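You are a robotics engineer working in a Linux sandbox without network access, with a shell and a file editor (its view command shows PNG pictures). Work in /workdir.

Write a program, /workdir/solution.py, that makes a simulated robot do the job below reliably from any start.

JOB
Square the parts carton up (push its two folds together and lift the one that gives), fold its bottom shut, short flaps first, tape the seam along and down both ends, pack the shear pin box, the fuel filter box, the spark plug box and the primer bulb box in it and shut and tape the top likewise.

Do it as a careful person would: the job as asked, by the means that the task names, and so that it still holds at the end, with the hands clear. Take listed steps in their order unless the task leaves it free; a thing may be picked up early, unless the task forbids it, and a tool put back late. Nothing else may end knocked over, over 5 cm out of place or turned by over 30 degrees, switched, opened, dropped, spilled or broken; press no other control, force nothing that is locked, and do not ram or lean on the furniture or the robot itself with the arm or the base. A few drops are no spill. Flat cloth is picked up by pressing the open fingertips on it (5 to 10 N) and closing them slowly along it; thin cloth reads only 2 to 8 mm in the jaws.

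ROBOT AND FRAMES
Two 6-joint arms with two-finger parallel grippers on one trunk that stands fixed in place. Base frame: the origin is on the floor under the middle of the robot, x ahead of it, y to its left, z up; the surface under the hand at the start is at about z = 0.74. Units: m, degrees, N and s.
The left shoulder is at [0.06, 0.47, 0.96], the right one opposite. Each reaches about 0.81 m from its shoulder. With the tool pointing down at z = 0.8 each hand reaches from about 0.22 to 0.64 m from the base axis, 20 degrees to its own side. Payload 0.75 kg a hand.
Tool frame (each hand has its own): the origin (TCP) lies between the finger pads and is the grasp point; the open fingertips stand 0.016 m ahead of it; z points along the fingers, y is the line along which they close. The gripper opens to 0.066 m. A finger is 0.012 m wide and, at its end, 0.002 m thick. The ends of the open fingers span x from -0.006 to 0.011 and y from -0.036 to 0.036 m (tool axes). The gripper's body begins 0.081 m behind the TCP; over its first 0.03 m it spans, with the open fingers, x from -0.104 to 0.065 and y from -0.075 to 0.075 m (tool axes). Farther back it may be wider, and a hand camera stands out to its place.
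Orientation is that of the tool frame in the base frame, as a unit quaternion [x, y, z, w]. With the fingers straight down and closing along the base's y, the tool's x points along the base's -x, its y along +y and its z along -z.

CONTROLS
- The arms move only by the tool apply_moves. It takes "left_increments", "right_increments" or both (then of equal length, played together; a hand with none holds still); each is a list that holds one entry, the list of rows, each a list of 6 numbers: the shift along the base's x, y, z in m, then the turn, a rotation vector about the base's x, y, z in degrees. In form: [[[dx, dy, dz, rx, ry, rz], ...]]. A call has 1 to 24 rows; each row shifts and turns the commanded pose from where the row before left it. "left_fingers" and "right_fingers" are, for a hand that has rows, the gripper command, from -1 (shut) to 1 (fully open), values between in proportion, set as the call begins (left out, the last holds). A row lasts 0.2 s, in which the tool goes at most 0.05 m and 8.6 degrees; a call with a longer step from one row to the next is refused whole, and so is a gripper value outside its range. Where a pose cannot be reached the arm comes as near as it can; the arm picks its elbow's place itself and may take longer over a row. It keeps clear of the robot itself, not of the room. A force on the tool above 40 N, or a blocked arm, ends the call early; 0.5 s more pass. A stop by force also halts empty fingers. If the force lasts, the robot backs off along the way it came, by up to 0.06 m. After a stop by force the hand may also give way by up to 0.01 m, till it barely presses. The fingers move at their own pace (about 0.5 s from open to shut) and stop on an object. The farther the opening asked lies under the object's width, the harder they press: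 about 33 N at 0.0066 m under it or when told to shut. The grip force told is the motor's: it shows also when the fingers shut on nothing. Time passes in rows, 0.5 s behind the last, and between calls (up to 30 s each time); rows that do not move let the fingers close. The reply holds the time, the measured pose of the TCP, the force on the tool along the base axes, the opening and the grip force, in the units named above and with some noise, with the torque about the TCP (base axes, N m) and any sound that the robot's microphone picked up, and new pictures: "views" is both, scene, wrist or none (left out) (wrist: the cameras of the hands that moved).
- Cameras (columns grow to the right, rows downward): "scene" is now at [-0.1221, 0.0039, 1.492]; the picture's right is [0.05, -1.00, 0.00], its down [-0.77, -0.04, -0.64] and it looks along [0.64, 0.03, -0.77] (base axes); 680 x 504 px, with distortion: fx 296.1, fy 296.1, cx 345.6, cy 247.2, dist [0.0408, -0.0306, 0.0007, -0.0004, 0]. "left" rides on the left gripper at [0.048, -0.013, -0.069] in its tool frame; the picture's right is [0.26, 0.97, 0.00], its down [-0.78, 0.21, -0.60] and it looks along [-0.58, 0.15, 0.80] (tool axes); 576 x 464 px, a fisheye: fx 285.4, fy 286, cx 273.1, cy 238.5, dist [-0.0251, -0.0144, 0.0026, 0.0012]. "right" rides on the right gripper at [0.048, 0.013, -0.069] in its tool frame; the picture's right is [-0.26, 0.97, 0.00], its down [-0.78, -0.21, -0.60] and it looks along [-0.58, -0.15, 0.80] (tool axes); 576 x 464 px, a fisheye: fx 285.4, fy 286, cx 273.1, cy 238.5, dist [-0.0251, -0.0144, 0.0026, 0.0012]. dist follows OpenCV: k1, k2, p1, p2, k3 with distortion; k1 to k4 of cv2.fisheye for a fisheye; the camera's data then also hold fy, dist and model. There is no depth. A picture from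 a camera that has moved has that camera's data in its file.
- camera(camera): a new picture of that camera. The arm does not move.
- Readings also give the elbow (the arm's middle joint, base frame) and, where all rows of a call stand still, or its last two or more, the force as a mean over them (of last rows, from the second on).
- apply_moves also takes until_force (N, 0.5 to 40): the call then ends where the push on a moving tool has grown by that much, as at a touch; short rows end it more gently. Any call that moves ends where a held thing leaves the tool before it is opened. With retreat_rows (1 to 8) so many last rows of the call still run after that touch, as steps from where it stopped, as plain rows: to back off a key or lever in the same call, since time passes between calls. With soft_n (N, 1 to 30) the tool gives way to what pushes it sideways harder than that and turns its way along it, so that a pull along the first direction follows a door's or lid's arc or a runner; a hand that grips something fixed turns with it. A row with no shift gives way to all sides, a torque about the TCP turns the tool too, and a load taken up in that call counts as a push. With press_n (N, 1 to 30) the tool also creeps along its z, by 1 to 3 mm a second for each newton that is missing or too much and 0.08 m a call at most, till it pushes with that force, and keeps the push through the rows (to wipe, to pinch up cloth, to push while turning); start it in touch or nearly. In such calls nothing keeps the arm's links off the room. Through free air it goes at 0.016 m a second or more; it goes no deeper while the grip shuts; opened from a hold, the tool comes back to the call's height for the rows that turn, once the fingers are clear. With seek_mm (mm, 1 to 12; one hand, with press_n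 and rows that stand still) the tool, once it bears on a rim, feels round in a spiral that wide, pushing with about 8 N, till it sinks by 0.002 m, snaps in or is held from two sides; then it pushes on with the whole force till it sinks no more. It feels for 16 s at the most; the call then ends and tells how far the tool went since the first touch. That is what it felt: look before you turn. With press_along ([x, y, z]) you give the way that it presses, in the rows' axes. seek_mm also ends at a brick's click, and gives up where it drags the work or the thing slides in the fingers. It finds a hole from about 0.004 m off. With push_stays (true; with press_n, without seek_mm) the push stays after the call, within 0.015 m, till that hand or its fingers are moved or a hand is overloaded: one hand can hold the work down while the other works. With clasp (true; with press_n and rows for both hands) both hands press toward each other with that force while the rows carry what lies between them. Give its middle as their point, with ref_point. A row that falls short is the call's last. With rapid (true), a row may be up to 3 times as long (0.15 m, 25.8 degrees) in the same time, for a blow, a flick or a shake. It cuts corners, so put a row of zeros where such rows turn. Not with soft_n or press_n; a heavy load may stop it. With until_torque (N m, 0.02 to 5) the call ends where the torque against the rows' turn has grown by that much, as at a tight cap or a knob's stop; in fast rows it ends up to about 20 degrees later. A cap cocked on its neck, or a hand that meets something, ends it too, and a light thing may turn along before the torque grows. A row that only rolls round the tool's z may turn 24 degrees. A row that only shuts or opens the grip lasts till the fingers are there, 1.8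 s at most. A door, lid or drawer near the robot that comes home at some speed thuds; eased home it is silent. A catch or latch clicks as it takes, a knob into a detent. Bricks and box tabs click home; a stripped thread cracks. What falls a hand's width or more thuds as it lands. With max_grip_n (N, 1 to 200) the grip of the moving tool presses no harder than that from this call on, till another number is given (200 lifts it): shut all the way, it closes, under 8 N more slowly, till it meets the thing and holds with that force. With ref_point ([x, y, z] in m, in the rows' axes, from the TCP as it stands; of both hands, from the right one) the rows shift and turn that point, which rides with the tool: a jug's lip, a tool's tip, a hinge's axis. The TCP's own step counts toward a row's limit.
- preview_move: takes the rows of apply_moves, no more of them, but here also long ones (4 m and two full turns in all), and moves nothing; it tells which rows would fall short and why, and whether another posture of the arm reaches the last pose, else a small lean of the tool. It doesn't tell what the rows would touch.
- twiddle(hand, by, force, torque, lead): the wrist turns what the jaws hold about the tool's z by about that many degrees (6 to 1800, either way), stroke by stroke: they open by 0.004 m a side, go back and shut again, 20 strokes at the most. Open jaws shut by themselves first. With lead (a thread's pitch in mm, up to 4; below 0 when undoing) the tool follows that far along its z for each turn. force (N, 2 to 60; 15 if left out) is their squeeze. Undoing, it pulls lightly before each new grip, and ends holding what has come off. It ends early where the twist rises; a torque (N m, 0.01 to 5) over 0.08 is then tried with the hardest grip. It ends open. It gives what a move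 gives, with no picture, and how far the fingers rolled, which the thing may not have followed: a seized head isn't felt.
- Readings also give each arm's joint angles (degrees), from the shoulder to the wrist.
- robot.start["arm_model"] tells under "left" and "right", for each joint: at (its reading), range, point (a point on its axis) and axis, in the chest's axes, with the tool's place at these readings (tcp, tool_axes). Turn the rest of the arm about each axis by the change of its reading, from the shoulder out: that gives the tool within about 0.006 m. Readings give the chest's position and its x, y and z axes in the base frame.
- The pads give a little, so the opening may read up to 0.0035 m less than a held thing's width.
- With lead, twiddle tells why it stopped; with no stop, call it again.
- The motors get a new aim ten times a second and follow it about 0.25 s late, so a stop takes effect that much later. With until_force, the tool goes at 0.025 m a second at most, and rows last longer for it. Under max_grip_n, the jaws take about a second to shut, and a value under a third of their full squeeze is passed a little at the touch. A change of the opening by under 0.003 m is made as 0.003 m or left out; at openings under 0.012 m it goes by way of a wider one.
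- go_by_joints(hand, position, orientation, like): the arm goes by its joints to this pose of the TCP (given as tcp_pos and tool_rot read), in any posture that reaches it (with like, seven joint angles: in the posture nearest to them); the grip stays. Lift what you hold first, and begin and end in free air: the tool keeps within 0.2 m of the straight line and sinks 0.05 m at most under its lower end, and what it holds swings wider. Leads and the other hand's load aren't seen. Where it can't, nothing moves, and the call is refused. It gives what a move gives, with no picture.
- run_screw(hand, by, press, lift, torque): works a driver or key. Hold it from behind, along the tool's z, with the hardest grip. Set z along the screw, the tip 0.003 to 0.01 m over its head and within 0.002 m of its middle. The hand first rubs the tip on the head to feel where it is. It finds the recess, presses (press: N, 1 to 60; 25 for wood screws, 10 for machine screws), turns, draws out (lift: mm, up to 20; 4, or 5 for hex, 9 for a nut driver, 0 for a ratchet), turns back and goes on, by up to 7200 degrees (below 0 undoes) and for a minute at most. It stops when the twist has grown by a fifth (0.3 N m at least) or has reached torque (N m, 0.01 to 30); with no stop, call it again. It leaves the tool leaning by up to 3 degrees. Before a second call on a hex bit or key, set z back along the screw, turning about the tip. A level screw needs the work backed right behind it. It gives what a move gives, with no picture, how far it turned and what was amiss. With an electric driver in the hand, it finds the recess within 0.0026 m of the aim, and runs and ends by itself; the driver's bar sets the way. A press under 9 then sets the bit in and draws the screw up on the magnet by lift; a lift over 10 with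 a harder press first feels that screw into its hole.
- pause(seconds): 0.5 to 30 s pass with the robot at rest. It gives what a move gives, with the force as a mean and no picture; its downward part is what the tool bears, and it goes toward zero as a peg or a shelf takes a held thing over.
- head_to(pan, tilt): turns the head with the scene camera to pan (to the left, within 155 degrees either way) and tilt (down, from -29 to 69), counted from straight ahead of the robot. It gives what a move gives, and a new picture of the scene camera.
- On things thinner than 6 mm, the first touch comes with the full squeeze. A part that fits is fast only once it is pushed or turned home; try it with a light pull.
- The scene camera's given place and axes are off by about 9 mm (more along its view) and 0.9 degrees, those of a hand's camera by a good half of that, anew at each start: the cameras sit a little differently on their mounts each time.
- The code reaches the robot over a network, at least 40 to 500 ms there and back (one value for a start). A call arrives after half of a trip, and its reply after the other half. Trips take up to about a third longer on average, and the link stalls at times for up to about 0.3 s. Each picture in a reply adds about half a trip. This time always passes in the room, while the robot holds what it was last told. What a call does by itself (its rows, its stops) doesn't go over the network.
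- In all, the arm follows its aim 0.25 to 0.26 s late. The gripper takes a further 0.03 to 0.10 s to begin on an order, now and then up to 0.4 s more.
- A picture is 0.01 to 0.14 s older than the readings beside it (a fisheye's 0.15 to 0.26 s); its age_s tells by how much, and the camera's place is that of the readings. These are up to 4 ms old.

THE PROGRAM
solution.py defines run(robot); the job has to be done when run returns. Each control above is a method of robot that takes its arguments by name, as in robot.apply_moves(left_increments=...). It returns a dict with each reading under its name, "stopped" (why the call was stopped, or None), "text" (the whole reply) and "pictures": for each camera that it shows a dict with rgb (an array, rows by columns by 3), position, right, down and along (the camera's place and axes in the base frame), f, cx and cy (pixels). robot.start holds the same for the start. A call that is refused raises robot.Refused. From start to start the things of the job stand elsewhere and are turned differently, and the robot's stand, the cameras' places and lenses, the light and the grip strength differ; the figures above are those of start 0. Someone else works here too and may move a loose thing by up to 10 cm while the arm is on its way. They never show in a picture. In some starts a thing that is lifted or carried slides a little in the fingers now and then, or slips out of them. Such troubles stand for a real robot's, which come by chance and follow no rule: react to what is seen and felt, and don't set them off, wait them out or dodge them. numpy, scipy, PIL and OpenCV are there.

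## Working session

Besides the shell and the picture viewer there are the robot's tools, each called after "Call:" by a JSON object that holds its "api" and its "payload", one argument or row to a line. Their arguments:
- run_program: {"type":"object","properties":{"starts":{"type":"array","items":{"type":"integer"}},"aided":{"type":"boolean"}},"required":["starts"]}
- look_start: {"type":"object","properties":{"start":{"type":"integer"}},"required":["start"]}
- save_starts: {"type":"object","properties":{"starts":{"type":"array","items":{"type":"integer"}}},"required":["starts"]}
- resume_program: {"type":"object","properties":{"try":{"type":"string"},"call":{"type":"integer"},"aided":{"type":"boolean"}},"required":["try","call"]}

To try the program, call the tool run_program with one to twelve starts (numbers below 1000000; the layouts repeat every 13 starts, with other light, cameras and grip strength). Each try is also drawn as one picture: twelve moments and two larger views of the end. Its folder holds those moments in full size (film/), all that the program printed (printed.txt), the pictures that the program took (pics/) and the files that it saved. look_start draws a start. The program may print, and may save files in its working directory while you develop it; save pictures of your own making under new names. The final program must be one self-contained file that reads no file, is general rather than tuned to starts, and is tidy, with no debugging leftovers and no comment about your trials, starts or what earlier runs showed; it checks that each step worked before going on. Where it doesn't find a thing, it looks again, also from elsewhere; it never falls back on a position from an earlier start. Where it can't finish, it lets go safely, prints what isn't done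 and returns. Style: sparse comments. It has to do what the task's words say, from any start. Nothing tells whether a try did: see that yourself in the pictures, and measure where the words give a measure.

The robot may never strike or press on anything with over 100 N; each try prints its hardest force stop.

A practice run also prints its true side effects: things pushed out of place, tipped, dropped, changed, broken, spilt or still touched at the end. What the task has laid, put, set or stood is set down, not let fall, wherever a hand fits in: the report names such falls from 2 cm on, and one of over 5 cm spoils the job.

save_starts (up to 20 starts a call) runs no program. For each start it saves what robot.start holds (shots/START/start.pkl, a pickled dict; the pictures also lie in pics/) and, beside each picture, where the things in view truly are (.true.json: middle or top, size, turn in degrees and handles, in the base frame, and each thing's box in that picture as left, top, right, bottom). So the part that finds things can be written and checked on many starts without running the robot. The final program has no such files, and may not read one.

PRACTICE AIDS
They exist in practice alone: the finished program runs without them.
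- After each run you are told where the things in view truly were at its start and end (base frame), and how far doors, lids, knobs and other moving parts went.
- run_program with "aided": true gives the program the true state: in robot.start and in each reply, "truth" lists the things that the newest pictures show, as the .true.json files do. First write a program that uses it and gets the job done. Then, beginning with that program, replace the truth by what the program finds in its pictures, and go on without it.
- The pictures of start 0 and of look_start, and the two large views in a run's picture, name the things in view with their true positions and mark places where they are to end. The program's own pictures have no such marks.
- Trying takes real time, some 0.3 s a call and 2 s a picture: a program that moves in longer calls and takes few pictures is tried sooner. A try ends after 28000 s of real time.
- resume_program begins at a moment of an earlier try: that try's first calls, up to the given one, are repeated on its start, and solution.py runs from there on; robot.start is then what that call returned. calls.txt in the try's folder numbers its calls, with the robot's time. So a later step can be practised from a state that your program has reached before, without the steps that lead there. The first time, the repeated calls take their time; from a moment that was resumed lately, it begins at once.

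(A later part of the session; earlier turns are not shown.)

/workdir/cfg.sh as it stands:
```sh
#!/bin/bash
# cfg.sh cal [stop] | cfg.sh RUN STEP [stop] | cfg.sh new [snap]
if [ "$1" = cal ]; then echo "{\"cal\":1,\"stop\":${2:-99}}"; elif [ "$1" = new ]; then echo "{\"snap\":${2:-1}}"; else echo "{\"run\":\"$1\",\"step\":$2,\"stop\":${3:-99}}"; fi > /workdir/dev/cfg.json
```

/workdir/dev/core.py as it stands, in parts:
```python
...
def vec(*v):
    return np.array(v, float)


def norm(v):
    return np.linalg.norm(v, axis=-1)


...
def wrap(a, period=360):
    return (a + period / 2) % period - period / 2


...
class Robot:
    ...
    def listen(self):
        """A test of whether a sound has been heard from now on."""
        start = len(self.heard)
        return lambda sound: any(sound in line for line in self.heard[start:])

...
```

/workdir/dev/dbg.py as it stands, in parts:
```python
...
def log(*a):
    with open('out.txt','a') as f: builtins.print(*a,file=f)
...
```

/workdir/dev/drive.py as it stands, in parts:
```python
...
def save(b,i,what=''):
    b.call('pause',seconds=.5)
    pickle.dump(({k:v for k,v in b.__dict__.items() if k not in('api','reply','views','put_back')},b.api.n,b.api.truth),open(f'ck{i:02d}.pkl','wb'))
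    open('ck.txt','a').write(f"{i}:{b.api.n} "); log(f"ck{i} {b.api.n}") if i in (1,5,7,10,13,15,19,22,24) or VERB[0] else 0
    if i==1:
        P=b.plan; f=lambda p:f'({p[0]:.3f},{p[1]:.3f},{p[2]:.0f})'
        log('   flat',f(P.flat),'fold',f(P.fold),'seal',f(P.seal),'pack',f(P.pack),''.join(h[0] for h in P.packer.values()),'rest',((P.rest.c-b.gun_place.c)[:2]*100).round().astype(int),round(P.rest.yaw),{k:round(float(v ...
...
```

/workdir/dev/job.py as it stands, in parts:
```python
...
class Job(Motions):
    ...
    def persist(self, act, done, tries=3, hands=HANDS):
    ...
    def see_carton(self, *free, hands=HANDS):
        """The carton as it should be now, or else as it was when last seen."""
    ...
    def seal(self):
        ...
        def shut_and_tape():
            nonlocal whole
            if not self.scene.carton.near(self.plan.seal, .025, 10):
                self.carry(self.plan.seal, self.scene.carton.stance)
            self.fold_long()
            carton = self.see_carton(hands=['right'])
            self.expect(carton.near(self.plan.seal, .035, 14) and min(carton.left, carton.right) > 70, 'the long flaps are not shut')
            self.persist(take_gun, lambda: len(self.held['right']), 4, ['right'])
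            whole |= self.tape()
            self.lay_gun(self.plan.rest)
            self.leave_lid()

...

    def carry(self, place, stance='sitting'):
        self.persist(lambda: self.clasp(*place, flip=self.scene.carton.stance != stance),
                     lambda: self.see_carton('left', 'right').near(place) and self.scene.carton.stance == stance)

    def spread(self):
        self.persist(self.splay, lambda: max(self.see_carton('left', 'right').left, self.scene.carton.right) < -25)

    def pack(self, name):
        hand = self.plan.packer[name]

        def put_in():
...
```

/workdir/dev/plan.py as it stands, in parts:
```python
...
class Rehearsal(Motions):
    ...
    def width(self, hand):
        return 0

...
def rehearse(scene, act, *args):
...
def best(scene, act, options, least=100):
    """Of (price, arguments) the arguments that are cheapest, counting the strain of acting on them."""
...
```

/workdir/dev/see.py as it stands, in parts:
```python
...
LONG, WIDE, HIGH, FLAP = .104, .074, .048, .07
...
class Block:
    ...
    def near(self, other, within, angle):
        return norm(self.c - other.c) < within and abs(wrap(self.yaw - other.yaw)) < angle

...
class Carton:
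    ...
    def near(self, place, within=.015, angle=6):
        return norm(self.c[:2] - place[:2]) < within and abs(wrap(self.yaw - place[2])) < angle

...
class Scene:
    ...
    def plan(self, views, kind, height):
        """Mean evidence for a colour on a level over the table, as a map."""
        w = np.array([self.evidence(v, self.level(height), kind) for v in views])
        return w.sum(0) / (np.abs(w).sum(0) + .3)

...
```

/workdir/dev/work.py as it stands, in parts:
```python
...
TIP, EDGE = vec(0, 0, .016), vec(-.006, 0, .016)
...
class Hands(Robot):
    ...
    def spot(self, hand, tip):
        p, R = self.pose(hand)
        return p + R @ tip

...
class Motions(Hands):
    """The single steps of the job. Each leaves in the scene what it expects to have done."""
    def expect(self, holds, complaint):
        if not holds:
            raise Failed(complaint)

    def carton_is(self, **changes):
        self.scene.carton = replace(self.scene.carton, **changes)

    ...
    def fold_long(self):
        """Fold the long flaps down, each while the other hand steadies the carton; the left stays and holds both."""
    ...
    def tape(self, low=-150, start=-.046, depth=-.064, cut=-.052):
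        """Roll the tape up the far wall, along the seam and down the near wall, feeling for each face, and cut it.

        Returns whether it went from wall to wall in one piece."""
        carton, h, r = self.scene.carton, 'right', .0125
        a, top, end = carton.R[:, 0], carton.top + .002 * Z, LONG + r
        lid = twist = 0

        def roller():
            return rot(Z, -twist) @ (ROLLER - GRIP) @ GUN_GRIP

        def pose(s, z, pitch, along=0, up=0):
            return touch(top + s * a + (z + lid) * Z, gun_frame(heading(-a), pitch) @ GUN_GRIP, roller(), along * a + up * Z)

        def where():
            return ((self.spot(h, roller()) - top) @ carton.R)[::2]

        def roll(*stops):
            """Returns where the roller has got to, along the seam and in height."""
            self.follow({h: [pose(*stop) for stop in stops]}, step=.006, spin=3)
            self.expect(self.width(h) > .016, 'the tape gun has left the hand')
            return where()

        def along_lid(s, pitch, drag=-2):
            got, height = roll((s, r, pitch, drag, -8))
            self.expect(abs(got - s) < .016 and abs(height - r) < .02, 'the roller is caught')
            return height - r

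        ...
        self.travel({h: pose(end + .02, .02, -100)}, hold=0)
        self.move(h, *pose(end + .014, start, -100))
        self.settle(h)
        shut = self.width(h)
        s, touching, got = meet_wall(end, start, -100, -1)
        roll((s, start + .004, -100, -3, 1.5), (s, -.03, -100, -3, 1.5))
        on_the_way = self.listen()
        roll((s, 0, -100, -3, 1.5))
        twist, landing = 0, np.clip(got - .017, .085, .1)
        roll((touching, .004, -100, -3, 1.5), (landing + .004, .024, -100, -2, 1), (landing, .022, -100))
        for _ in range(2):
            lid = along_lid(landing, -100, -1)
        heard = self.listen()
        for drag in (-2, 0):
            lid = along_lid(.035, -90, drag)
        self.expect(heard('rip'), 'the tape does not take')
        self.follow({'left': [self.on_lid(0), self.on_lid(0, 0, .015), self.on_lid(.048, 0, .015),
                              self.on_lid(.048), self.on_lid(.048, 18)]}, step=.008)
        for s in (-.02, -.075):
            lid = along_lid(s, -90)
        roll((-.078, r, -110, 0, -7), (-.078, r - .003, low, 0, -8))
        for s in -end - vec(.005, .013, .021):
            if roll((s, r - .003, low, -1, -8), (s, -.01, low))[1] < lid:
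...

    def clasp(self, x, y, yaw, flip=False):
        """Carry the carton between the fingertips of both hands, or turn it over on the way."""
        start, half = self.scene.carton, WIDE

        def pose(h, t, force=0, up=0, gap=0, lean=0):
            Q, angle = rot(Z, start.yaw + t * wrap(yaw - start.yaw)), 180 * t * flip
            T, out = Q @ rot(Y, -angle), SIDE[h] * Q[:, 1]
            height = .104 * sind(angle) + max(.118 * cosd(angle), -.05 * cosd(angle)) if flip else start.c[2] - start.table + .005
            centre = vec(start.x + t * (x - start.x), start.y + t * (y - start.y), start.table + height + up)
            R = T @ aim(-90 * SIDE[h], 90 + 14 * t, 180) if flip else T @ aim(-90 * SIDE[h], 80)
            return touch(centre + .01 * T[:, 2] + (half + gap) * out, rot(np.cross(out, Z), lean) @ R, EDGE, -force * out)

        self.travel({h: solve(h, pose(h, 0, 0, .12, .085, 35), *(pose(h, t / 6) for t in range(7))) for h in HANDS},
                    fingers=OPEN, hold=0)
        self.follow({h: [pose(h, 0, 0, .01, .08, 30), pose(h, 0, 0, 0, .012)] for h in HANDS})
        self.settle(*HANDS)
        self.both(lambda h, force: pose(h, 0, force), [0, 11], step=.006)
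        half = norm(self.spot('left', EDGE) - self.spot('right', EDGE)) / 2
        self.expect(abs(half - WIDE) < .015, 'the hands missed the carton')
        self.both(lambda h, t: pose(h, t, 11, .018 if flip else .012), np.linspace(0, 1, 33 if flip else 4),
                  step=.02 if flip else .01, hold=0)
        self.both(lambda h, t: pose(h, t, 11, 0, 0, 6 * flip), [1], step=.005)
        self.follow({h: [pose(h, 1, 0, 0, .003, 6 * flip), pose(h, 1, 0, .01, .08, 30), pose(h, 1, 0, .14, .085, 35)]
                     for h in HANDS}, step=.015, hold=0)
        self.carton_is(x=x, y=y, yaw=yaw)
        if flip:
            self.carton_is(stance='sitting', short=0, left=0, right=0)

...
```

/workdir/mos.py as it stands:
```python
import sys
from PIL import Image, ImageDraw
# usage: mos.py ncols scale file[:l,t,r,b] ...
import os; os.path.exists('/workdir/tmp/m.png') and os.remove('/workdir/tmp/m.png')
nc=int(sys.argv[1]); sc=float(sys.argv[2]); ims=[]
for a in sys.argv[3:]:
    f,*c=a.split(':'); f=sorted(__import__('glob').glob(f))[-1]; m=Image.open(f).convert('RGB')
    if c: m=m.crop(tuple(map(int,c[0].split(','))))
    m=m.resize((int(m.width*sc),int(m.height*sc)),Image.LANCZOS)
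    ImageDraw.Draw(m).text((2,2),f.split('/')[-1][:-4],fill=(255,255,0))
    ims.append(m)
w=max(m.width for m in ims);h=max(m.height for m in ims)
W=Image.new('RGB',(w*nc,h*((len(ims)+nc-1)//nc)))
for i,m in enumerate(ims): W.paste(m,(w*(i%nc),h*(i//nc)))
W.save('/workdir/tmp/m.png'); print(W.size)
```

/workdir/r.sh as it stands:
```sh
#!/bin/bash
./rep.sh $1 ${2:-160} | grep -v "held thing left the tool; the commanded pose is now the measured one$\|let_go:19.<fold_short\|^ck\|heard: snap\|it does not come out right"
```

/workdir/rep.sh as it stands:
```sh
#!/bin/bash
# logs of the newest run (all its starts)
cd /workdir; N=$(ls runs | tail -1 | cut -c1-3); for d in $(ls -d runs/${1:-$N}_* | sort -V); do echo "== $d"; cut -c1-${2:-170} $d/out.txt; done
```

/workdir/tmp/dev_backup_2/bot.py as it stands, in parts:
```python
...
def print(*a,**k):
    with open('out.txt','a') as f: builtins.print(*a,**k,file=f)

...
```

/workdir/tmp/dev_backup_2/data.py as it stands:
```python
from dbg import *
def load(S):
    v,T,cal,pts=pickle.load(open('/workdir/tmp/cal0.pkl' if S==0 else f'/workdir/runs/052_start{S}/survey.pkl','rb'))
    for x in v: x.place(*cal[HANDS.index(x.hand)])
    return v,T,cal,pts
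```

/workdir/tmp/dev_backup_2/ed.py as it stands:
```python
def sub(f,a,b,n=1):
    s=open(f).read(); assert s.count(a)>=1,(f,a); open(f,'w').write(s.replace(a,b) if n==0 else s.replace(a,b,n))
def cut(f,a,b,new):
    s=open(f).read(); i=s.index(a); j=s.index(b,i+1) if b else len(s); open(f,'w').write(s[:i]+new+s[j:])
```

```bash
cd /workdir/dev && cat > x5.py <<'EOF'
from dbg import *
from PIL import Image
def pics(b,tag='x'):
    for c in ('left','right','scene'):
        r=b.api.camera(camera=c); Image.fromarray(r['pictures'][c]['rgb']).save(f'{tag}_{c}.png')
    T=b.api.truth; log({k:(v.get('now') and round(v['now']),v.get('top') or v.get('centre'),v.get('yaw')) for k,v in T.items() if k in('inside','red tape gun','tape gun') or 'bottom' in k})
EOF
cat > cfg.json <<'EOF'
{"run":"092","step":12,"stop":12,"snap":0,"replan":"import x5; x5.pics(b)"}
EOF
cat ../runs/092_start7/ck.txt; grep -c . ../runs/092_start7/calls.txt; sed -n 325,329p ../runs/092_start7/calls.txt | cut -c1-100
```

```text
1:46 2:75 3:100 4:124 5:154 6:171 7:187 8:213 9:230 10:245 11:261 12:275 13:461 14:476 15:489 16:525 17:556 18:589 19:626 20:646 21:665 22:755 23:774 24:776 776
325 614.4 s apply_moves
326 615.7 s apply_moves
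327 617.7 s apply_moves
328 619.9 s pause
329 621.3 s apply_moves
```

Call:
{"api": "resume_program", "payload": {
  "try": "092_start7",
  "call": 326,
  "aided": true
}}

```text
start 7: the program ran to its end; ended at 617 s after 3 calls; force stops 0; side effects: parcel back bottom is still touched; parcel front bottom is still touched; parcel gun is still touched; picture: runs/095_start7/film.png
truly, at the start (base frame, m): shear pin box middle [0.32, -0.238, 0.752], turned -73.0 degrees; parts carton inside top [0.382, 0.046, 0.813], turned -94.0 degrees; fuel filter box middle [0.513, 0.203, 0.758], turned -161.0 degrees; spark plug box middle [0.297, 0.22, 0.753], turned 156.0 degrees; primer bulb box middle [0.553, -0.209, 0.756], turned -28.0 degrees; parts carton left bottom flap middle [0.346, 0.079, 0.748], turned to 0.0 degrees (shut 90.0, open 0.0); parts carton left wall middle [0.425, 0.074, 0.748], turned to 2.0 degrees (shut 90.0, open 0.0); parts carton front bottom flap middle [0.34, 0.049, 0.742], turned to 0.0 degrees (shut 90.0, open 0.0); parts carton left top flap middle [0.505, 0.069, 0.748], turned to 0.0 degrees (shut 90.0, open 0.0); parts carton front top flap middle [0.507, 0.039, 0.742], turned to 0.0 degrees (shut 90.0, open 0.0); parts carton back bottom flap middle [0.331, -0.091, 0.751], turned to 0.0 degrees (shut 90.0, open 0.0); parts carton back wall middle [0.415, -0.096, 0.751], turned to 178.0 degrees (shut 90.0, open 0.0); parts carton back top flap middle [0.498, -0.101, 0.751], turned to 0.0 degrees (shut 90.0, open 0.0); leaflet middle [0.766, 0.135, 0.873], turned -105.0 degrees
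truly, at the end (base frame, m): parts carton middle [0.397, 0.029, 0.859], turned 160.0 degrees; shear pin box middle [0.311, -0.598, 0.752], turned 160.0 degrees; parts carton inside top [0.373, -0.038, 0.901], turned 160.0 degrees; fuel filter box middle [0.565, 0.301, 0.758], turned 160.0 degrees; spark plug box middle [0.309, 0.299, 0.753], turned -35.0 degrees; primer bulb box middle [0.425, -0.615, 0.756], turned -22.0 degrees; parts carton right bottom flap middle [0.311, -0.016, 0.899], turned to 96.9 degrees (shut 90.0, open 0.0); parts carton front bottom flap middle [0.385, -0.004, 0.907], turned to 90.8 degrees (shut 90.0, open 0.0); parts carton back bottom flap middle [0.362, -0.073, 0.907], turned to 90.8 degrees (shut 90.0, open 0.0); red tape gun middle [0.496, -0.084, 1.063], turned -11.0 degrees; parts carton right wall middle [0.278, -0.005, 0.859], turned to 90.2 degrees (shut 90.0, open 0.0); parts carton left bottom flap middle [0.436, -0.061, 0.898], turned to 97.8 degrees (shut 90.0, open 0.0); parts carton back wall middle [0.35, -0.106, 0.859], turned to 89.8 degrees (shut 90.0, open 0.0); parts carton right top flap middle [0.278, -0.005, 0.779], turned to 1.1 degrees (shut 90.0, open 0.0); parts carton front top flap middle [0.397, 0.028, 0.775], turned to 1.9 degrees (shut 90.0, open 0.0); parts carton back top flap middle [0.35, -0.105, 0.775], turned to 2.7 degrees (shut 90.0, open 0.0)
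truly, parts that move: parts carton left bottom flap turns from 90 (shut) to 0 (open) degrees: 0 at the start, 0 to 160.9 on the way, 97.8 at the end; parts carton left wall turns from 90 (shut) to 0 (open) degrees: 2 at the start, 2 to 135 on the way, 90.2 at the end; parts carton front bottom flap turns from 90 (shut) to 0 (open) degrees: 0 at the start, 0 to 90.8 on the way, 90.8 at the end; parts carton left top flap turns from 90 (shut) to 0 (open) degrees: 0 at the start, -1.5 to 0 on the way, -1.3 at the end; parts carton front top flap turns from 90 (shut) to 0 (open) degrees: 0 at the start, 0 to 3.1 on the way, 1.9 at the end; parts carton back bottom flap turns from 90 (shut) to 0 (open) degrees: 0 at the start, -15.5 to 90.9 on the way, 90.8 at the end; parts carton back wall turns from 90 (shut) to 0 (open) degrees: 178 at the start, 45 to 178 on the way, 89.8 at the end; parts carton back top flap turns from 90 (shut) to 0 (open) degrees: 0 at the start, 0 to 9.1 on the way, 2.7 at the end
```

```bash
cd /workdir && ./r.sh 095 600; python3 mos.py 3 1 runs/095_start7/x_left.png runs/095_start7/x_right.png runs/095_start7/x_scene.png
```

```text
== runs/095_start7
{'inside': (None, [0.373, -0.038, 0.901], 160.0), 'left bottom flap': (98, [0.436, -0.061, 0.898], None), 'front bottom flap': (91, [0.385, -0.004, 0.907], None), 'back bottom flap': (91, [0.362, -0.073, 0.907], None), 'red tape gun': (None, [0.496, -0.084, 1.063], -11.0), 'right bottom flap': (97, [0.311, -0.016, 0.899], None)}
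(2040, 504)
```

View /workdir/tmp/m.png

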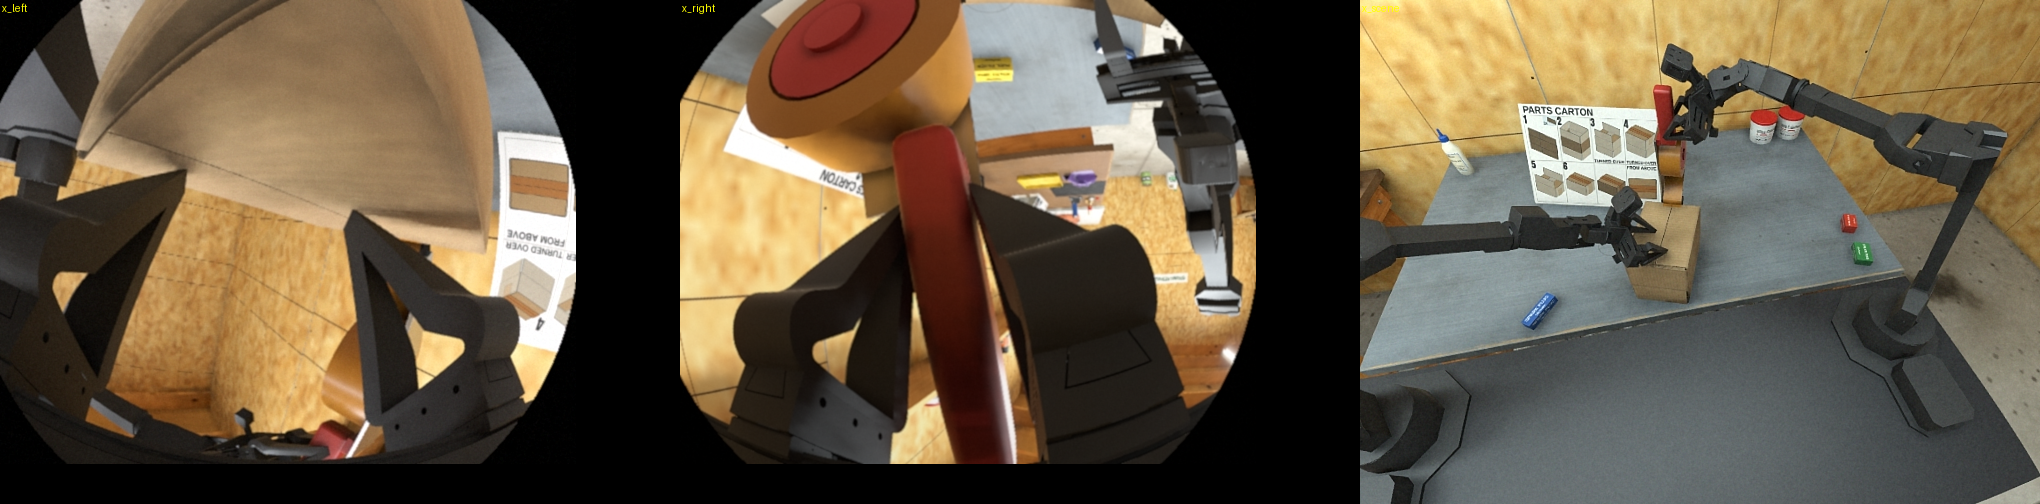

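```bash
cd /workdir/dev && export PYTHONPATH=.:$PYTHONPATH; grep -n "above=.003\|heights = " work.py job.py; cat > e.py <<'EOF'
from ed import *
cut('work.py',"        twist, landing = 0, np.clip(got - .017, .085, .1)\n","        for drag in (-2, 0):\n","""        twist = 0
        roll((touching, .004, -100, -3, 1.5))
        for landing in np.clip(got - .021, .08, .096) - vec(0, .009):
            lid = 0
            roll((landing + .004, .024, -100, -2, 1), (landing, .022, -100))
            for _ in range(2):
                lid = along_lid(landing, -100, -1)
            heard = self.listen()
            roll((landing - .018, r, -100, -2, -8))
            if self.width(h) < shut + .0005:  # else the roller has slid back over the edge
                break
            roll((landing - .004, .024, -100))
""")
sub('job.py',"""                self.carry(self.plan.seal, self.scene.carton.stance)
            self.fold_long()
            carton = self.see_carton(hands=['right'])
            self.expect(carton.near(self.plan.seal, .035, 14) and min""","""                with suppress(Failed):
                    self.carry(self.plan.seal, self.scene.carton.stance)
            self.fold_long()
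            was, carton = self.scene.carton, self.see_carton(hands=['right'])
            self.expect(carton.near((was.x, was.y, was.yaw), .03, 12) and min""")
EOF
python3 e.py; grep -n "def near" -A4 see.py; cat > t5.py <<'EOF'
from data import *
from plan import *
sc=pickle.load(open('../tmp/scene7.pkl','rb')); sc.boxes,sc.gun={},None
def go(t,x,y,yaw,st):
    t.carton_is(stance=st,alpha=90,x=x,y=y,yaw=yaw); t.clasp(.38,-.05,-22)
for st in ('standing','sitting'):
  for yaw in (-32,-22,-12):
    print(st,yaw,' | '.join(''.join('x' if 'reach' in (t:=rehearse(sc,go,x,y,yaw,st)).strain else '.' for y in np.arange(.06,-.15,-.03)) for x in (.32,.34,.36,.38,.40,.42,.44,.46)))
EOF
python3 t5.py
```

```text
work.py:255:    def square(self, above=.003, end=104):
job.py:226:        heights = iter((.003, .0045, .0015, .0035, .002))  # the fold gives only if it is pushed at its crease
45:    def near(self, other, within, angle):
46-        return norm(self.c - other.c) < within and abs(wrap(self.yaw - other.yaw)) < angle
47-
48-    def distance(self, points):
49-        d = np.abs((points - self.c) @ self.R) - self.half
--
80:    def near(self, place, within=.015, angle=6):
81-        return norm(self.c[:2] - place[:2]) < within and abs(wrap(self.yaw - place[2])) < angle
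82-
83-    def panels(self):
84-        b = vec(cosd(self.alpha), sind(self.alpha), 0)
standing -32 xxx..xx | xx..xxx | x...xxx | ...xxxx | .xxxxxx | .xxxxxx | xxxxxxx | xxxxxxx
standing -22 xxxxxx. | xxxxx.. | ....x.. | ....... | ....... | ....... | ......x | .....xx
standing -12 ....... | ....... | ....... | ....... | ....... | ....... | ....... | .......
sitting -32 xx....x | x....xx | ....xxx | ...xxxx | ..xxxxx | .xxxxxx | xxxxxxx | xxxxxxx
sitting -22 xxxx... | xxx.... | xx..... | xx..... | x.....x | x....xx | ....xxx | ...xxxx
sitting -12 ....... | ....... | ....... | ....... | ....... | ....... | ....... | ......x
```

```bash
cd /workdir/dev && export PYTHONPATH=.:$PYTHONPATH; cat > e.py <<'EOF'
from ed import *
sub('work.py','''    def clasp(self, x, y, yaw, flip=False):
        """Carry the carton between the fingertips of both hands, or turn it over on the way."""
        start, half = self.scene.carton, WIDE

        def pose(h, t, force=0, up=0, gap=0, lean=0):
            Q, angle = rot(Z, start.yaw + t * wrap(yaw - start.yaw)), 180 * t * flip
''','''    def clasp(self, x, y, yaw, flip=False, skew=0):
        """Carry the carton between the fingertips of both hands, or turn it over on the way.

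        Skew hands reach farther: they leave out that share of the carton's turn and touch with one finger each."""
        start, half = self.scene.carton, WIDE
        tip = EDGE + .033 * np.sign(skew * start.yaw) * Y

        def pose(h, t, force=0, up=0, gap=0, lean=0):
            turned, angle = start.yaw + t * wrap(yaw - start.yaw), 180 * t * flip
            Q = rot(Z, turned)
''')
sub('work.py',"else T @ aim(-90 * SIDE[h], 80)\n","else aim(turned * (1 - skew) - 90 * SIDE[h], 80)\n")
sub('work.py',"rot(np.cross(out, Z), lean) @ R, EDGE, -force * out)","rot(np.cross(out, Z), lean) @ R, tip, -force * out)")
sub('work.py',"half = norm(self.spot('left', EDGE) - self.spot('right', EDGE)) / 2","half = norm(self.spot('left', tip) - self.spot('right', tip)) / 2")
cut('job.py',"    def carry(self","    def spread(","""    def carry(self, place, stance='sitting'):
        def clasp():
            ways = [(0, (*place, self.scene.carton.stance != stance))]
            if not self.scene.carton.near(place):
                ways += [(10 + skew, (*place, False, skew)) for skew in (0, .4, .8)]
            self.clasp(*(best(self.scene, Motions.clasp, ways) or ways[0][1]))

        self.persist(clasp, lambda: self.see_carton('left', 'right').near(place) and self.scene.carton.stance == stance, 4)

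""")
EOF
python3 e.py; cat > t5.py <<'EOF'
from data import *
from plan import *
sc=pickle.load(open('../tmp/scene7.pkl','rb')); sc.boxes,sc.gun={},None
for h in HANDS:
    R=aim(-30*.2-90*SIDE[h],80); out=SIDE[h]*rot(Z,-30)[:,1]; print(h,'lead',(R@(-.033*Y))@out)
def go(t,x,y,yaw,st):
    t.carton_is(stance=st,alpha=90,x=x,y=y,yaw=yaw); t.clasp(.38,-.05,-22,False,.8)
for st in ('standing','sitting'):
  for yaw in (-35,-22):
    print(st,yaw,' | '.join(''.join('x' if 'reach' in (t:=rehearse(sc,go,x,y,yaw,st)).strain else '.' for y in np.arange(.06,-.15,-.03)) for x in (.32,.34,.36,.38,.40,.42,.44,.46)))
EOF
python3 t5.py; cat > ../tmp/all.sh <<'EOF'
cd /workdir/dev; export PYTHONPATH=.:$PYTHONPATH
(python3 dry2.py 0 1 2 3 4 5 6 > ../tmp/oa.txt & python3 dry2.py 7 8 9 10 11 12 > ../tmp/ob.txt; wait); grep -h "layout\|FAIL\|crowd" ../tmp/oa.txt ../tmp/ob.txt | cut -c1-200 | tr '\n' ';'
EOF
bash ../tmp/all.sh
```

```text
left lead -0.013422309221501401
right lead -0.013422309221501403
standing -35 ....... | ....... | ....... | ....... | ....... | ....... | ......x | .....xx
standing -22 ....... | ....... | ....... | ....... | ....... | ....... | ....... | .......
sitting -35 ....... | ....... | ....... | ....... | ....... | ......x | ....xxx | ...xxxx
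sitting -22 ....... | ....... | ....... | ....... | ....... | ....... | ......x | .....xx
layout 0;layout 1;layout 2;   1 FAILED packing the spark plug box | the left hand does not reach  | trace:321 < follow:326 < move:331 < put_box:228 < put_box:44;layout 3;layout 4;layout 5;layout 6;layout 7;layout 8;layout 9;layout 10;layout 11;layout 12;
```

```bash
cd /workdir/dev && export PYTHONPATH=.:$PYTHONPATH; (NEW=1 python3 dry2.py 2 0 > ../tmp/oa.txt & NEW=1 python3 dry2.py 1 4 8 > ../tmp/ob.txt; wait); grep -h "layout\|FAIL\|crowd\|flat (" ../tmp/oa.txt ../tmp/ob.txt | cut -c1-200; cd ..; ./cfg.sh new 0
```

```text
layout 2
   flat (0.435,-0.030,-90) fold (0.390,0.000,-90) seal (0.380,-0.050,-22) pack (0.385,0.020,0) llll rest [0 0] -51 {'leaflet': 0.9, 'table': 1.6}
layout 0
   flat (0.435,-0.030,-90) fold (0.390,0.000,-90) seal (0.380,-0.050,-22) pack (0.385,0.000,0) rrll rest [0 0] -31 {'table': 1.3}
layout 1
   flat (0.435,-0.030,-90) fold (0.390,0.000,-90) seal (0.380,-0.050,-22) pack (0.385,0.000,0) rrll rest [0 0] -27 {'table': 1.7}
layout 4
   flat (0.450,-0.030,-90) fold (0.390,0.000,-90) seal (0.380,-0.050,-22) pack (0.385,0.000,0) rrll rest [0 0] -31 {'table': 1.9}
layout 8
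   flat (0.435,-0.030,-90) fold (0.390,0.000,-90) seal (0.380,-0.050,-22) pack (0.385,0.000,0) rrll rest [0 0] -24 {'table': 1.4}
```

Call:
{"api": "run_program", "payload": {
  "starts": [6,16,11,12],
  "aided": true
}}

```text
start 6: the program ran to its end; ended at 1846 s after 1000 calls; force stops 0; side effects: none; picture: runs/096_start6/film.png
truly, at the start (base frame, m): parts carton middle [0.427, 0.18, 0.742], turned -54.0 degrees; shear pin box middle [0.59, -0.153, 0.752], turned 38.0 degrees; parts carton inside top [0.393, 0.155, 0.813], turned -54.0 degrees; fuel filter box middle [0.319, 0.352, 0.758], turned 62.0 degrees; spark plug box middle [0.252, 0.276, 0.753], turned -26.0 degrees; primer bulb box middle [0.637, -0.066, 0.756], turned 137.0 degrees; leaflet middle [0.611, 0.35, 0.873], turned -58.0 degrees; parts carton left top flap middle [0.474, 0.251, 0.748], turned to 0.0 degrees (shut 90.0, open 0.0); parts carton left wall middle [0.409, 0.204, 0.748], turned to 2.0 degrees (shut 90.0, open 0.0); parts carton front top flap middle [0.495, 0.229, 0.742], turned to 0.0 degrees (shut 90.0, open 0.0); parts carton left bottom flap middle [0.344, 0.158, 0.748], turned to 0.0 degrees (shut 90.0, open 0.0); parts carton front bottom flap middle [0.359, 0.131, 0.742], turned to 0.0 degrees (shut 90.0, open 0.0); parts carton back top flap middle [0.577, 0.115, 0.751], turned to 0.0 degrees (shut 90.0, open 0.0); parts carton back wall middle [0.508, 0.066, 0.751], turned to 178.0 degrees (shut 90.0, open 0.0)
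truly, at the end (base frame, m): parts carton middle [0.427, 0.068, 0.79], turned -21.0 degrees; parts carton back top flap middle [0.39, -0.034, 0.838], turned to 90.5 degrees (shut 90.0, open 0.0); leaflet middle [0.611, 0.35, 0.873], turned -58.0 degrees; parts carton back wall middle [0.377, -0.067, 0.79], turned to 91.2 degrees (shut 90.0, open 0.0); parts carton left top flap middle [0.34, 0.025, 0.829], turned to 98.2 degrees (shut 90.0, open 0.0); parts carton front top flap middle [0.414, 0.035, 0.838], turned to 90.7 degrees (shut 90.0, open 0.0); parts carton left wall middle [0.307, 0.037, 0.79], turned to 88.8 degrees (shut 90.0, open 0.0)
truly, parts that move: parts carton left top flap turns from 90 (shut) to 0 (open) degrees: 0 at the start, -1.4 to 162.4 on the way, 98.2 at the end; parts carton left wall turns from 90 (shut) to 0 (open) degrees: 2 at the start, 2 to 135 on the way, 88.8 at the end; parts carton front top flap turns from 90 (shut) to 0 (open) degrees: 0 at the start, -99.6 to 90.8 on the way, 90.7 at the end; parts carton left bottom flap turns from 90 (shut) to 0 (open) degrees: 0 at the start, 0 to 160.5 on the way, 89.9 at the end; parts carton front bottom flap turns from 90 (shut) to 0 (open) degrees: 0 at the start, 0 to 90.7 on the way, 90 at the end; parts carton back top flap turns from 90 (shut) to 0 (open) degrees: 0 at the start, -97 to 90.6 on the way, 90.5 at the end; parts carton back wall turns from 90 (shut) to 0 (open) degrees: 178 at the start, 45 to 178 on the way, 91.2 at the end; parts carton back bottom flap turns from 90 (shut) to 0 (open) degrees: 0 at the start, -14.1 to 90.6 on the way, 90 at the end

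start 16: the program ran to its end; ended at 2 s after 3 calls; force stops 0; side effects: none; picture: runs/096_start16/film.png
truly, at the start (base frame, m): parts carton middle [0.45, 0.11, 0.742], turned 75.0 degrees; shear pin box middle [0.591, -0.161, 0.752], turned -71.0 degrees; parts carton inside top [0.491, 0.099, 0.813], turned 75.0 degrees; fuel filter box middle [0.273, 0.28, 0.758], turned -36.0 degrees; spark plug box middle [0.247, 0.132, 0.753], turned -24.0 degrees; primer bulb box middle [0.655, 0.09, 0.756], turned 6.0 degrees; parts carton back top flap middle [0.405, 0.267, 0.751], turned to 0.0 degrees (shut 90.0, open 0.0); parts carton left top flap middle [0.365, 0.101, 0.748], turned to 0.0 degrees (shut 90.0, open 0.0); parts carton left wall middle [0.442, 0.081, 0.748], turned to 2.0 degrees (shut 90.0, open 0.0); parts carton back wall middle [0.486, 0.245, 0.751], turned to 178.0 degrees (shut 90.0, open 0.0); parts carton front top flap middle [0.369, 0.132, 0.742], turned to 0.0 degrees (shut 90.0, open 0.0); parts carton left bottom flap middle [0.519, 0.06, 0.748], turned to 0.0 degrees (shut 90.0, open 0.0); parts carton back bottom flap middle [0.567, 0.224, 0.751], turned to 0.0 degrees (shut 90.0, open 0.0); parts carton front bottom flap middle [0.531, 0.088, 0.742], turned to 0.0 degrees (shut 90.0, open 0.0); leaflet middle [0.7, 0.438, 0.873], turned -31.0 degrees
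truly, at the end (base frame, m): parts carton middle [0.45, 0.11, 0.742], turned 75.0 degrees; shear pin box middle [0.591, -0.161, 0.752], turned -71.0 degrees; parts carton inside top [0.491, 0.099, 0.813], turned 75.0 degrees; fuel filter box middle [0.273, 0.28, 0.758], turned -36.0 degrees; spark plug box middle [0.247, 0.132, 0.753], turned -24.0 degrees; primer bulb box middle [0.655, 0.09, 0.756], turned 6.0 degrees; parts carton left top flap middle [0.365, 0.101, 0.748], turned to 0.0 degrees (shut 90.0, open 0.0); parts carton left wall middle [0.442, 0.081, 0.748], turned to 2.0 degrees (shut 90.0, open 0.0); parts carton front top flap middle [0.369, 0.132, 0.742], turned to 0.0 degrees (shut 90.0, open 0.0); parts carton left bottom flap middle [0.519, 0.06, 0.748], turned to 0.0 degrees (shut 90.0, open 0.0); parts carton front bottom flap middle [0.531, 0.088, 0.742], turned to 0.0 degrees (shut 90.0, open 0.0); parts carton back top flap middle [0.405, 0.267, 0.751], turned to 0.0 degrees (shut 90.0, open 0.0); parts carton back wall middle [0.486, 0.245, 0.751], turned to 178.0 degrees (shut 90.0, open 0.0); parts carton back bottom flap middle [0.567, 0.224, 0.751], turned to 0.0 degrees (shut 90.0, open 0.0)
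truly, parts that move: parts carton back top flap turns from 90 (shut) to 0 (open) degrees: 0 at the start, 0 to 0 on the way, 0 at the end; parts carton left top flap turns from 90 (shut) to 0 (open) degrees: 0 at the start, 0 to 0 on the way, 0 at the end; parts carton left wall turns from 90 (shut) to 0 (open) degrees: 2 at the start, 2 to 2 on the way, 2 at the end; parts carton back wall turns from 90 (shut) to 0 (open) degrees: 178 at the start, 178 to 178 on the way, 178 at the end; parts carton front top flap turns from 90 (shut) to 0 (open) degrees: 0 at the start, 0 to 0 on the way, 0 at the end; parts carton left bottom flap turns from 90 (shut) to 0 (open) degrees: 0 at the start, 0 to 0 on the way, 0 at the end; parts carton back bottom flap turns from 90 (shut) to 0 (open) degrees: 0 at the start, 0 to 0 on the way, 0 at the end; parts carton front bottom flap turns from 90 (shut) to 0 (open) degrees: 0 at the start, 0 to 0 on the way, 0 at the end

start 11: the program ran to its end; ended at 1303 s after 699 calls; force stops 0; side effects: none; picture: runs/096_start11/film.png
truly, at the start (base frame, m): shear pin box middle [0.3, -0.234, 0.752], turned -122.0 degrees; parts carton inside top [0.461, -0.032, 0.813], turned -87.0 degrees; fuel filter box middle [0.391, 0.224, 0.758], turned -115.0 degrees; spark plug box middle [0.545, 0.184, 0.753], turned 29.0 degrees; primer bulb box middle [0.316, -0.124, 0.756], turned 54.0 degrees; parts carton back bottom flap middle [0.427, -0.174, 0.751], turned to 0.0 degrees (shut 90.0, open 0.0); parts carton back wall middle [0.51, -0.169, 0.751], turned to 178.0 degrees (shut 90.0, open 0.0); parts carton front bottom flap middle [0.419, -0.034, 0.742], turned to 0.0 degrees (shut 90.0, open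 0.0); parts carton left bottom flap middle [0.421, -0.004, 0.748], turned to 0.0 degrees (shut 90.0, open 0.0); red tape gun middle [0.425, -0.384, 0.769], turned 7.0 degrees; parts carton back top flap middle [0.594, -0.165, 0.751], turned to 0.0 degrees (shut 90.0, open 0.0); parts carton left wall middle [0.501, 0.0, 0.748], turned to 2.0 degrees (shut 90.0, open 0.0); parts carton front top flap middle [0.587, -0.025, 0.742], turned to 0.0 degrees (shut 90.0, open 0.0); parts carton left top flap middle [0.581, 0.005, 0.748], turned to 0.0 degrees (shut 90.0, open 0.0)
truly, at the end (base frame, m): parts carton middle [0.403, 0.002, 0.79], turned -22.0 degrees; red tape gun middle [0.423, -0.388, 0.769], turned 6.0 degrees; parts carton back top flap middle [0.357, -0.096, 0.838], turned to 90.4 degrees (shut 90.0, open 0.0); parts carton back wall middle [0.344, -0.13, 0.79], turned to 87.6 degrees (shut 90.0, open 0.0); parts carton left top flap middle [0.311, -0.041, 0.83], turned to 96.6 degrees (shut 90.0, open 0.0); parts carton front top flap middle [0.39, -0.032, 0.838], turned to 90.5 degrees (shut 90.0, open 0.0); parts carton left wall middle [0.279, -0.026, 0.79], turned to 92.4 degrees (shut 90.0, open 0.0)
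truly, parts that move: parts carton back bottom flap turns from 90 (shut) to 0 (open) degrees: 0 at the start, -9.8 to 90.5 on the way, 90 at the end; parts carton back wall turns from 90 (shut) to 0 (open) degrees: 178 at the start, 45 to 178 on the way, 87.6 at the end; parts carton front bottom flap turns from 90 (shut) to 0 (open) degrees: 0 at the start, 0 to 90.5 on the way, 90.2 at the end; parts carton left bottom flap turns from 90 (shut) to 0 (open) degrees: 0 at the start, 0 to 159.2 on the way, 89.7 at the end; parts carton back top flap turns from 90 (shut) to 0 (open) degrees: 0 at the start, -97.8 to 90.5 on the way, 90.4 at the end; parts carton left wall turns from 90 (shut) to 0 (open) degrees: 2 at the start, 2 to 135 on the way, 92.4 at the end; parts carton front top flap turns from 90 (shut) to 0 (open) degrees: 0 at the start, -96.2 to 90.5 on the way, 90.5 at the end; parts carton left top flap turns from 90 (shut) to 0 (open) degrees: 0 at the start, -1.4 to 162.6 on the way, 96.6 at the end

start 12: the program ran to its end; ended at 1443 s after 697 calls; force stops 0; side effects: none; picture: runs/096_start12/film.png
truly, at the start (base frame, m): shear pin box middle [0.366, -0.258, 0.752], turned -96.0 degrees; parts carton inside top [0.408, 0.02, 0.813], turned -90.0 degrees; fuel filter box middle [0.47, 0.241, 0.758], turned 123.0 degrees; spark plug box middle [0.36, 0.215, 0.753], turned -86.0 degrees; primer bulb box middle [0.498, -0.282, 0.756], turned -108.0 degrees; parts carton back bottom flap middle [0.366, -0.12, 0.751], turned to 0.0 degrees (shut 90.0, open 0.0); parts carton left bottom flap middle [0.37, 0.05, 0.748], turned to 0.0 degrees (shut 90.0, open 0.0); parts carton back wall middle [0.45, -0.12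, 0.751], turned to 178.0 degrees (shut 90.0, open 0.0); parts carton front bottom flap middle [0.366, 0.02, 0.742], turned to 0.0 degrees (shut 90.0, open 0.0); parts carton left wall middle [0.45, 0.05, 0.748], turned to 2.0 degrees (shut 90.0, open 0.0); parts carton back top flap middle [0.534, -0.12, 0.751], turned to 0.0 degrees (shut 90.0, open 0.0); parts carton left top flap middle [0.53, 0.05, 0.748], turned to 0.0 degrees (shut 90.0, open 0.0); parts carton front top flap middle [0.534, 0.02, 0.742], turned to 0.0 degrees (shut 90.0, open 0.0); red tape gun middle [0.494, -0.441, 0.769], turned 10.0 degrees
truly, at the end (base frame, m): parts carton middle [0.418, 0.01, 0.79], turned -22.0 degrees; parts carton back top flap middle [0.378, -0.09, 0.838], turned to 90.7 degrees (shut 90.0, open 0.0); parts carton back wall middle [0.364, -0.123, 0.79], turned to 90.3 degrees (shut 90.0, open 0.0); parts carton right top flap middle [0.453, -0.081, 0.83], turned to 96.8 degrees (shut 90.0, open 0.0); red tape gun middle [0.497, -0.443, 0.769], turned 8.0 degrees; parts carton left top flap middle [0.33, -0.031, 0.829], turned to 97.5 degrees (shut 90.0, open 0.0); parts carton front top flap middle [0.405, -0.023, 0.838], turned to 90.8 degrees (shut 90.0, open 0.0); parts carton left wall middle [0.297, -0.018, 0.79], turned to 89.7 degrees (shut 90.0, open 0.0)
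truly, parts that move: parts carton back bottom flap turns from 90 (shut) to 0 (open) degrees: 0 at the start, -13.8 to 90.8 on the way, 90 at the end; parts carton left bottom flap turns from 90 (shut) to 0 (open) degrees: 0 at the start, 0 to 159.2 on the way, 89.7 at the end; parts carton back wall turns from 90 (shut) to 0 (open) degrees: 178 at the start, 45 to 178 on the way, 90.3 at the end; parts carton front bottom flap turns from 90 (shut) to 0 (open) degrees: 0 at the start, 0 to 90.8 on the way, 90.2 at the end; parts carton left wall turns from 90 (shut) to 0 (open) degrees: 2 at the start, 2 to 135 on the way, 89.7 at the end; parts carton back top flap turns from 90 (shut) to 0 (open) degrees: 0 at the start, -97.2 to 90.9 on the way, 90.7 at the end; parts carton left top flap turns from 90 (shut) to 0 (open) degrees: 0 at the start, -1.4 to 161.9 on the way, 97.5 at the end; parts carton front top flap turns from 90 (shut) to 0 (open) degrees: 0 at the start, -95.8 to 90.8 on the way, 90.8 at the end
```

```bash
cd /workdir; ./r.sh 096
```

```text
== runs/096_start6
   flat (0.450,-0.010,-90) fold (0.405,0.020,-90) seal (0.410,0.010,-22) pack (0.400,0.060,0) llll rest [-12  -4] -8 {'leaflet': 0.5, 'edge': 1.1, 'overhang': 1
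   [179] held prime (array([3., 0., 4.]), 0)
   [235] fit lyi (456,6,-86.9) a0 s0 l0 r0 d(6,16,3.1) q0.98 | a2 s0/0 l0/0
   [287] fit sta (416,21,-91.8) a48 s0 l0 r0 d(11,1,-1.5) q0.97 | a48 s0/0 l1/-4
   [319] fit sta (409,20,-88.7) a90 s89 l-1 r0 d(-0,0,0.6) q0.98 | a88 s96/95 l1/-4
   [434] taped False ################.. ######............ 1.00 rrrrrrrrrrrrrrrs
   > [434] not yet: the roller is caught
      [462] take_gun:478<take_gun:250 |r q22,40,68,2,41,-104 e2,0,-67 F-8,-3,-1 w0.0 
   [533] fit sta (384,29,-21.1) a90 s89 l90 r90 d(-31,13,-0.2) q0.98 | a89 s95/95 l90/90
   [539] taped False ################.. ######............ 1.00 
   > [539] not yet: the roller is caught
   [566] fit sta (409,12,-19.6) a90 s89 l90 r90 d(-1,2,3.1) q0.98 | a89 s95/95 l90/90
   [644] taped True ################.. ################.. 1.00 rrrrrrrrrrrrrrrrs
   [692] held shear (array([-5.,  0.,  3.]), 0)
   [704] in shear True [ 3. -1.] 9 0 1
   [722] held fuel  (array([2., 0., 4.]), 0)
   [733] in fuel  True [-2. -4.] 8 1 11
      [749] put_in:290<persist:34 |l q-38,6,132,0,43,-1 e0,-1,-37 F-2,-3,-1 w0.0 
   [766] in spark False [-115.  599.] 0 -53 0
   [784] held spark (array([-2.,  0.,  5.]), 0)
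   [798] in spark True [-1. -1.] 42 -1 10
   [821] held prime (array([-2.,  0.,  4.]), 0)
   [834] in prime True [5. 0.] 7 0 11
   [874] fit sit (412,3,-21.5) a90 s91 l-54 r-50 d(1,-6,0.5) q0.97 | a89 s97/95 l-51/-49
   [890] fit sit (404,-1,-19.6) a90 s91 l90 r90 d(-7,-5,1.9) q0.98 | a89 s97/95 l91/91
   [964] taped True ################## ################## 1.00 rrrrrrrrrrrrrrrrrsrs
== runs/096_start11
   flat (0.450,-0.030,-90) fold (0.390,0.000,-90) seal (0.380,-0.050,-22) pack (0.385,0.000,0) rrll rest [4 0] -28 {'table': 1.9}
      [114] lay_box:93<persist:34 |l q27,48,58,0,74,-93 e19,-108,-15 F5,-1,0 w0.0 
   [281] fit sta (391,-1,-89.7) a90 s76 l4 r2 d(2,1,-0.7) q0.98 | a89 s95/95 l1/0
   [312] fit sta (382,-44,-19.3) a90 s76 l90 r90 d(-2,6,3.3) q0.96 | a87 s95/95 l90/90
   [385] taped True ###############... #################. 1.00 rrrrrrrrrrrrrrrrs
   [444] in shear True [ 1. -1.] 7 -1 9
   [475] in fuel  True [-9.  1.] 6 -1 6
   [507] in spark True [-8.  0.] 41 1 7
   [543] in prime True [-2. -1.] 7 0 12
   [583] fit sit (377,-58,-21.4) a90 s89 l-50 r-50 d(-3,-7,0.8) q0.97 | a92 s97/97 l-49/-50
  !! call 653 heard: rip, snap, rip
   [677] taped True ################## ################## 1.00 rrrrrrrrrrrrrrrrrrsrs
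== runs/096_start12
   flat (0.435,-0.030,-90) fold (0.390,0.000,-90) seal (0.395,-0.050,-22) pack (0.385,0.000,0) rrll rest [0 0] -36 {'table': 1.2}
   [235] fit sta (398,2,-90.6) a45 s0 l0 r0 d(8,2,-0.5) q0.96 | a44 s0/-0 l1/-4
   [269] fit sta (390,3,-89.3) a90 s77 l0 r0 d(-1,3,0.8) q0.98 | a88 s95/96 l1/-4
   [301] fit sta (394,-39,-23.9) a90 s77 l90 r90 d(-2,8,0.4) q0.97 | a90 s97/97 l91/91
   [376] taped True ###############... ################.. 1.00 rrrrrrrrrrrrrrs
   [429] held shear (array([-4.,  0.,  3.]), 0)
   [443] in shear True [7. 3.] 11 -1 19
   [476] in fuel  True [-5.  1.] 10 -1 17
   [510] in spark True [-3. -1.] 44 0 16
   [543] in prime True [7. 1.] 9 -1 18
   [583] fit sit (395,-54,-23.5) a90 s87 l-49 r-50 d(-0,-5,-1.5) q0.97 | a90 s97/95 l-49/-50
   [676] taped True ################## ################## 1.00 rrrrrrrrrrrrrrrsrs
== runs/096_start16
FAILED finding the things | the right hand does not reach [ 0.35  -0.048  1.08 ] | trace:321 < follow:326 < move:331 < survey:380 < get_ready:163 < go:97
[3] at l [ 274  449 1079] e[ 4 -1 -1] F[ 6 -1  2] w66 | r [350 -48 977] e[0 0 0] F[2 2 1] w66
```

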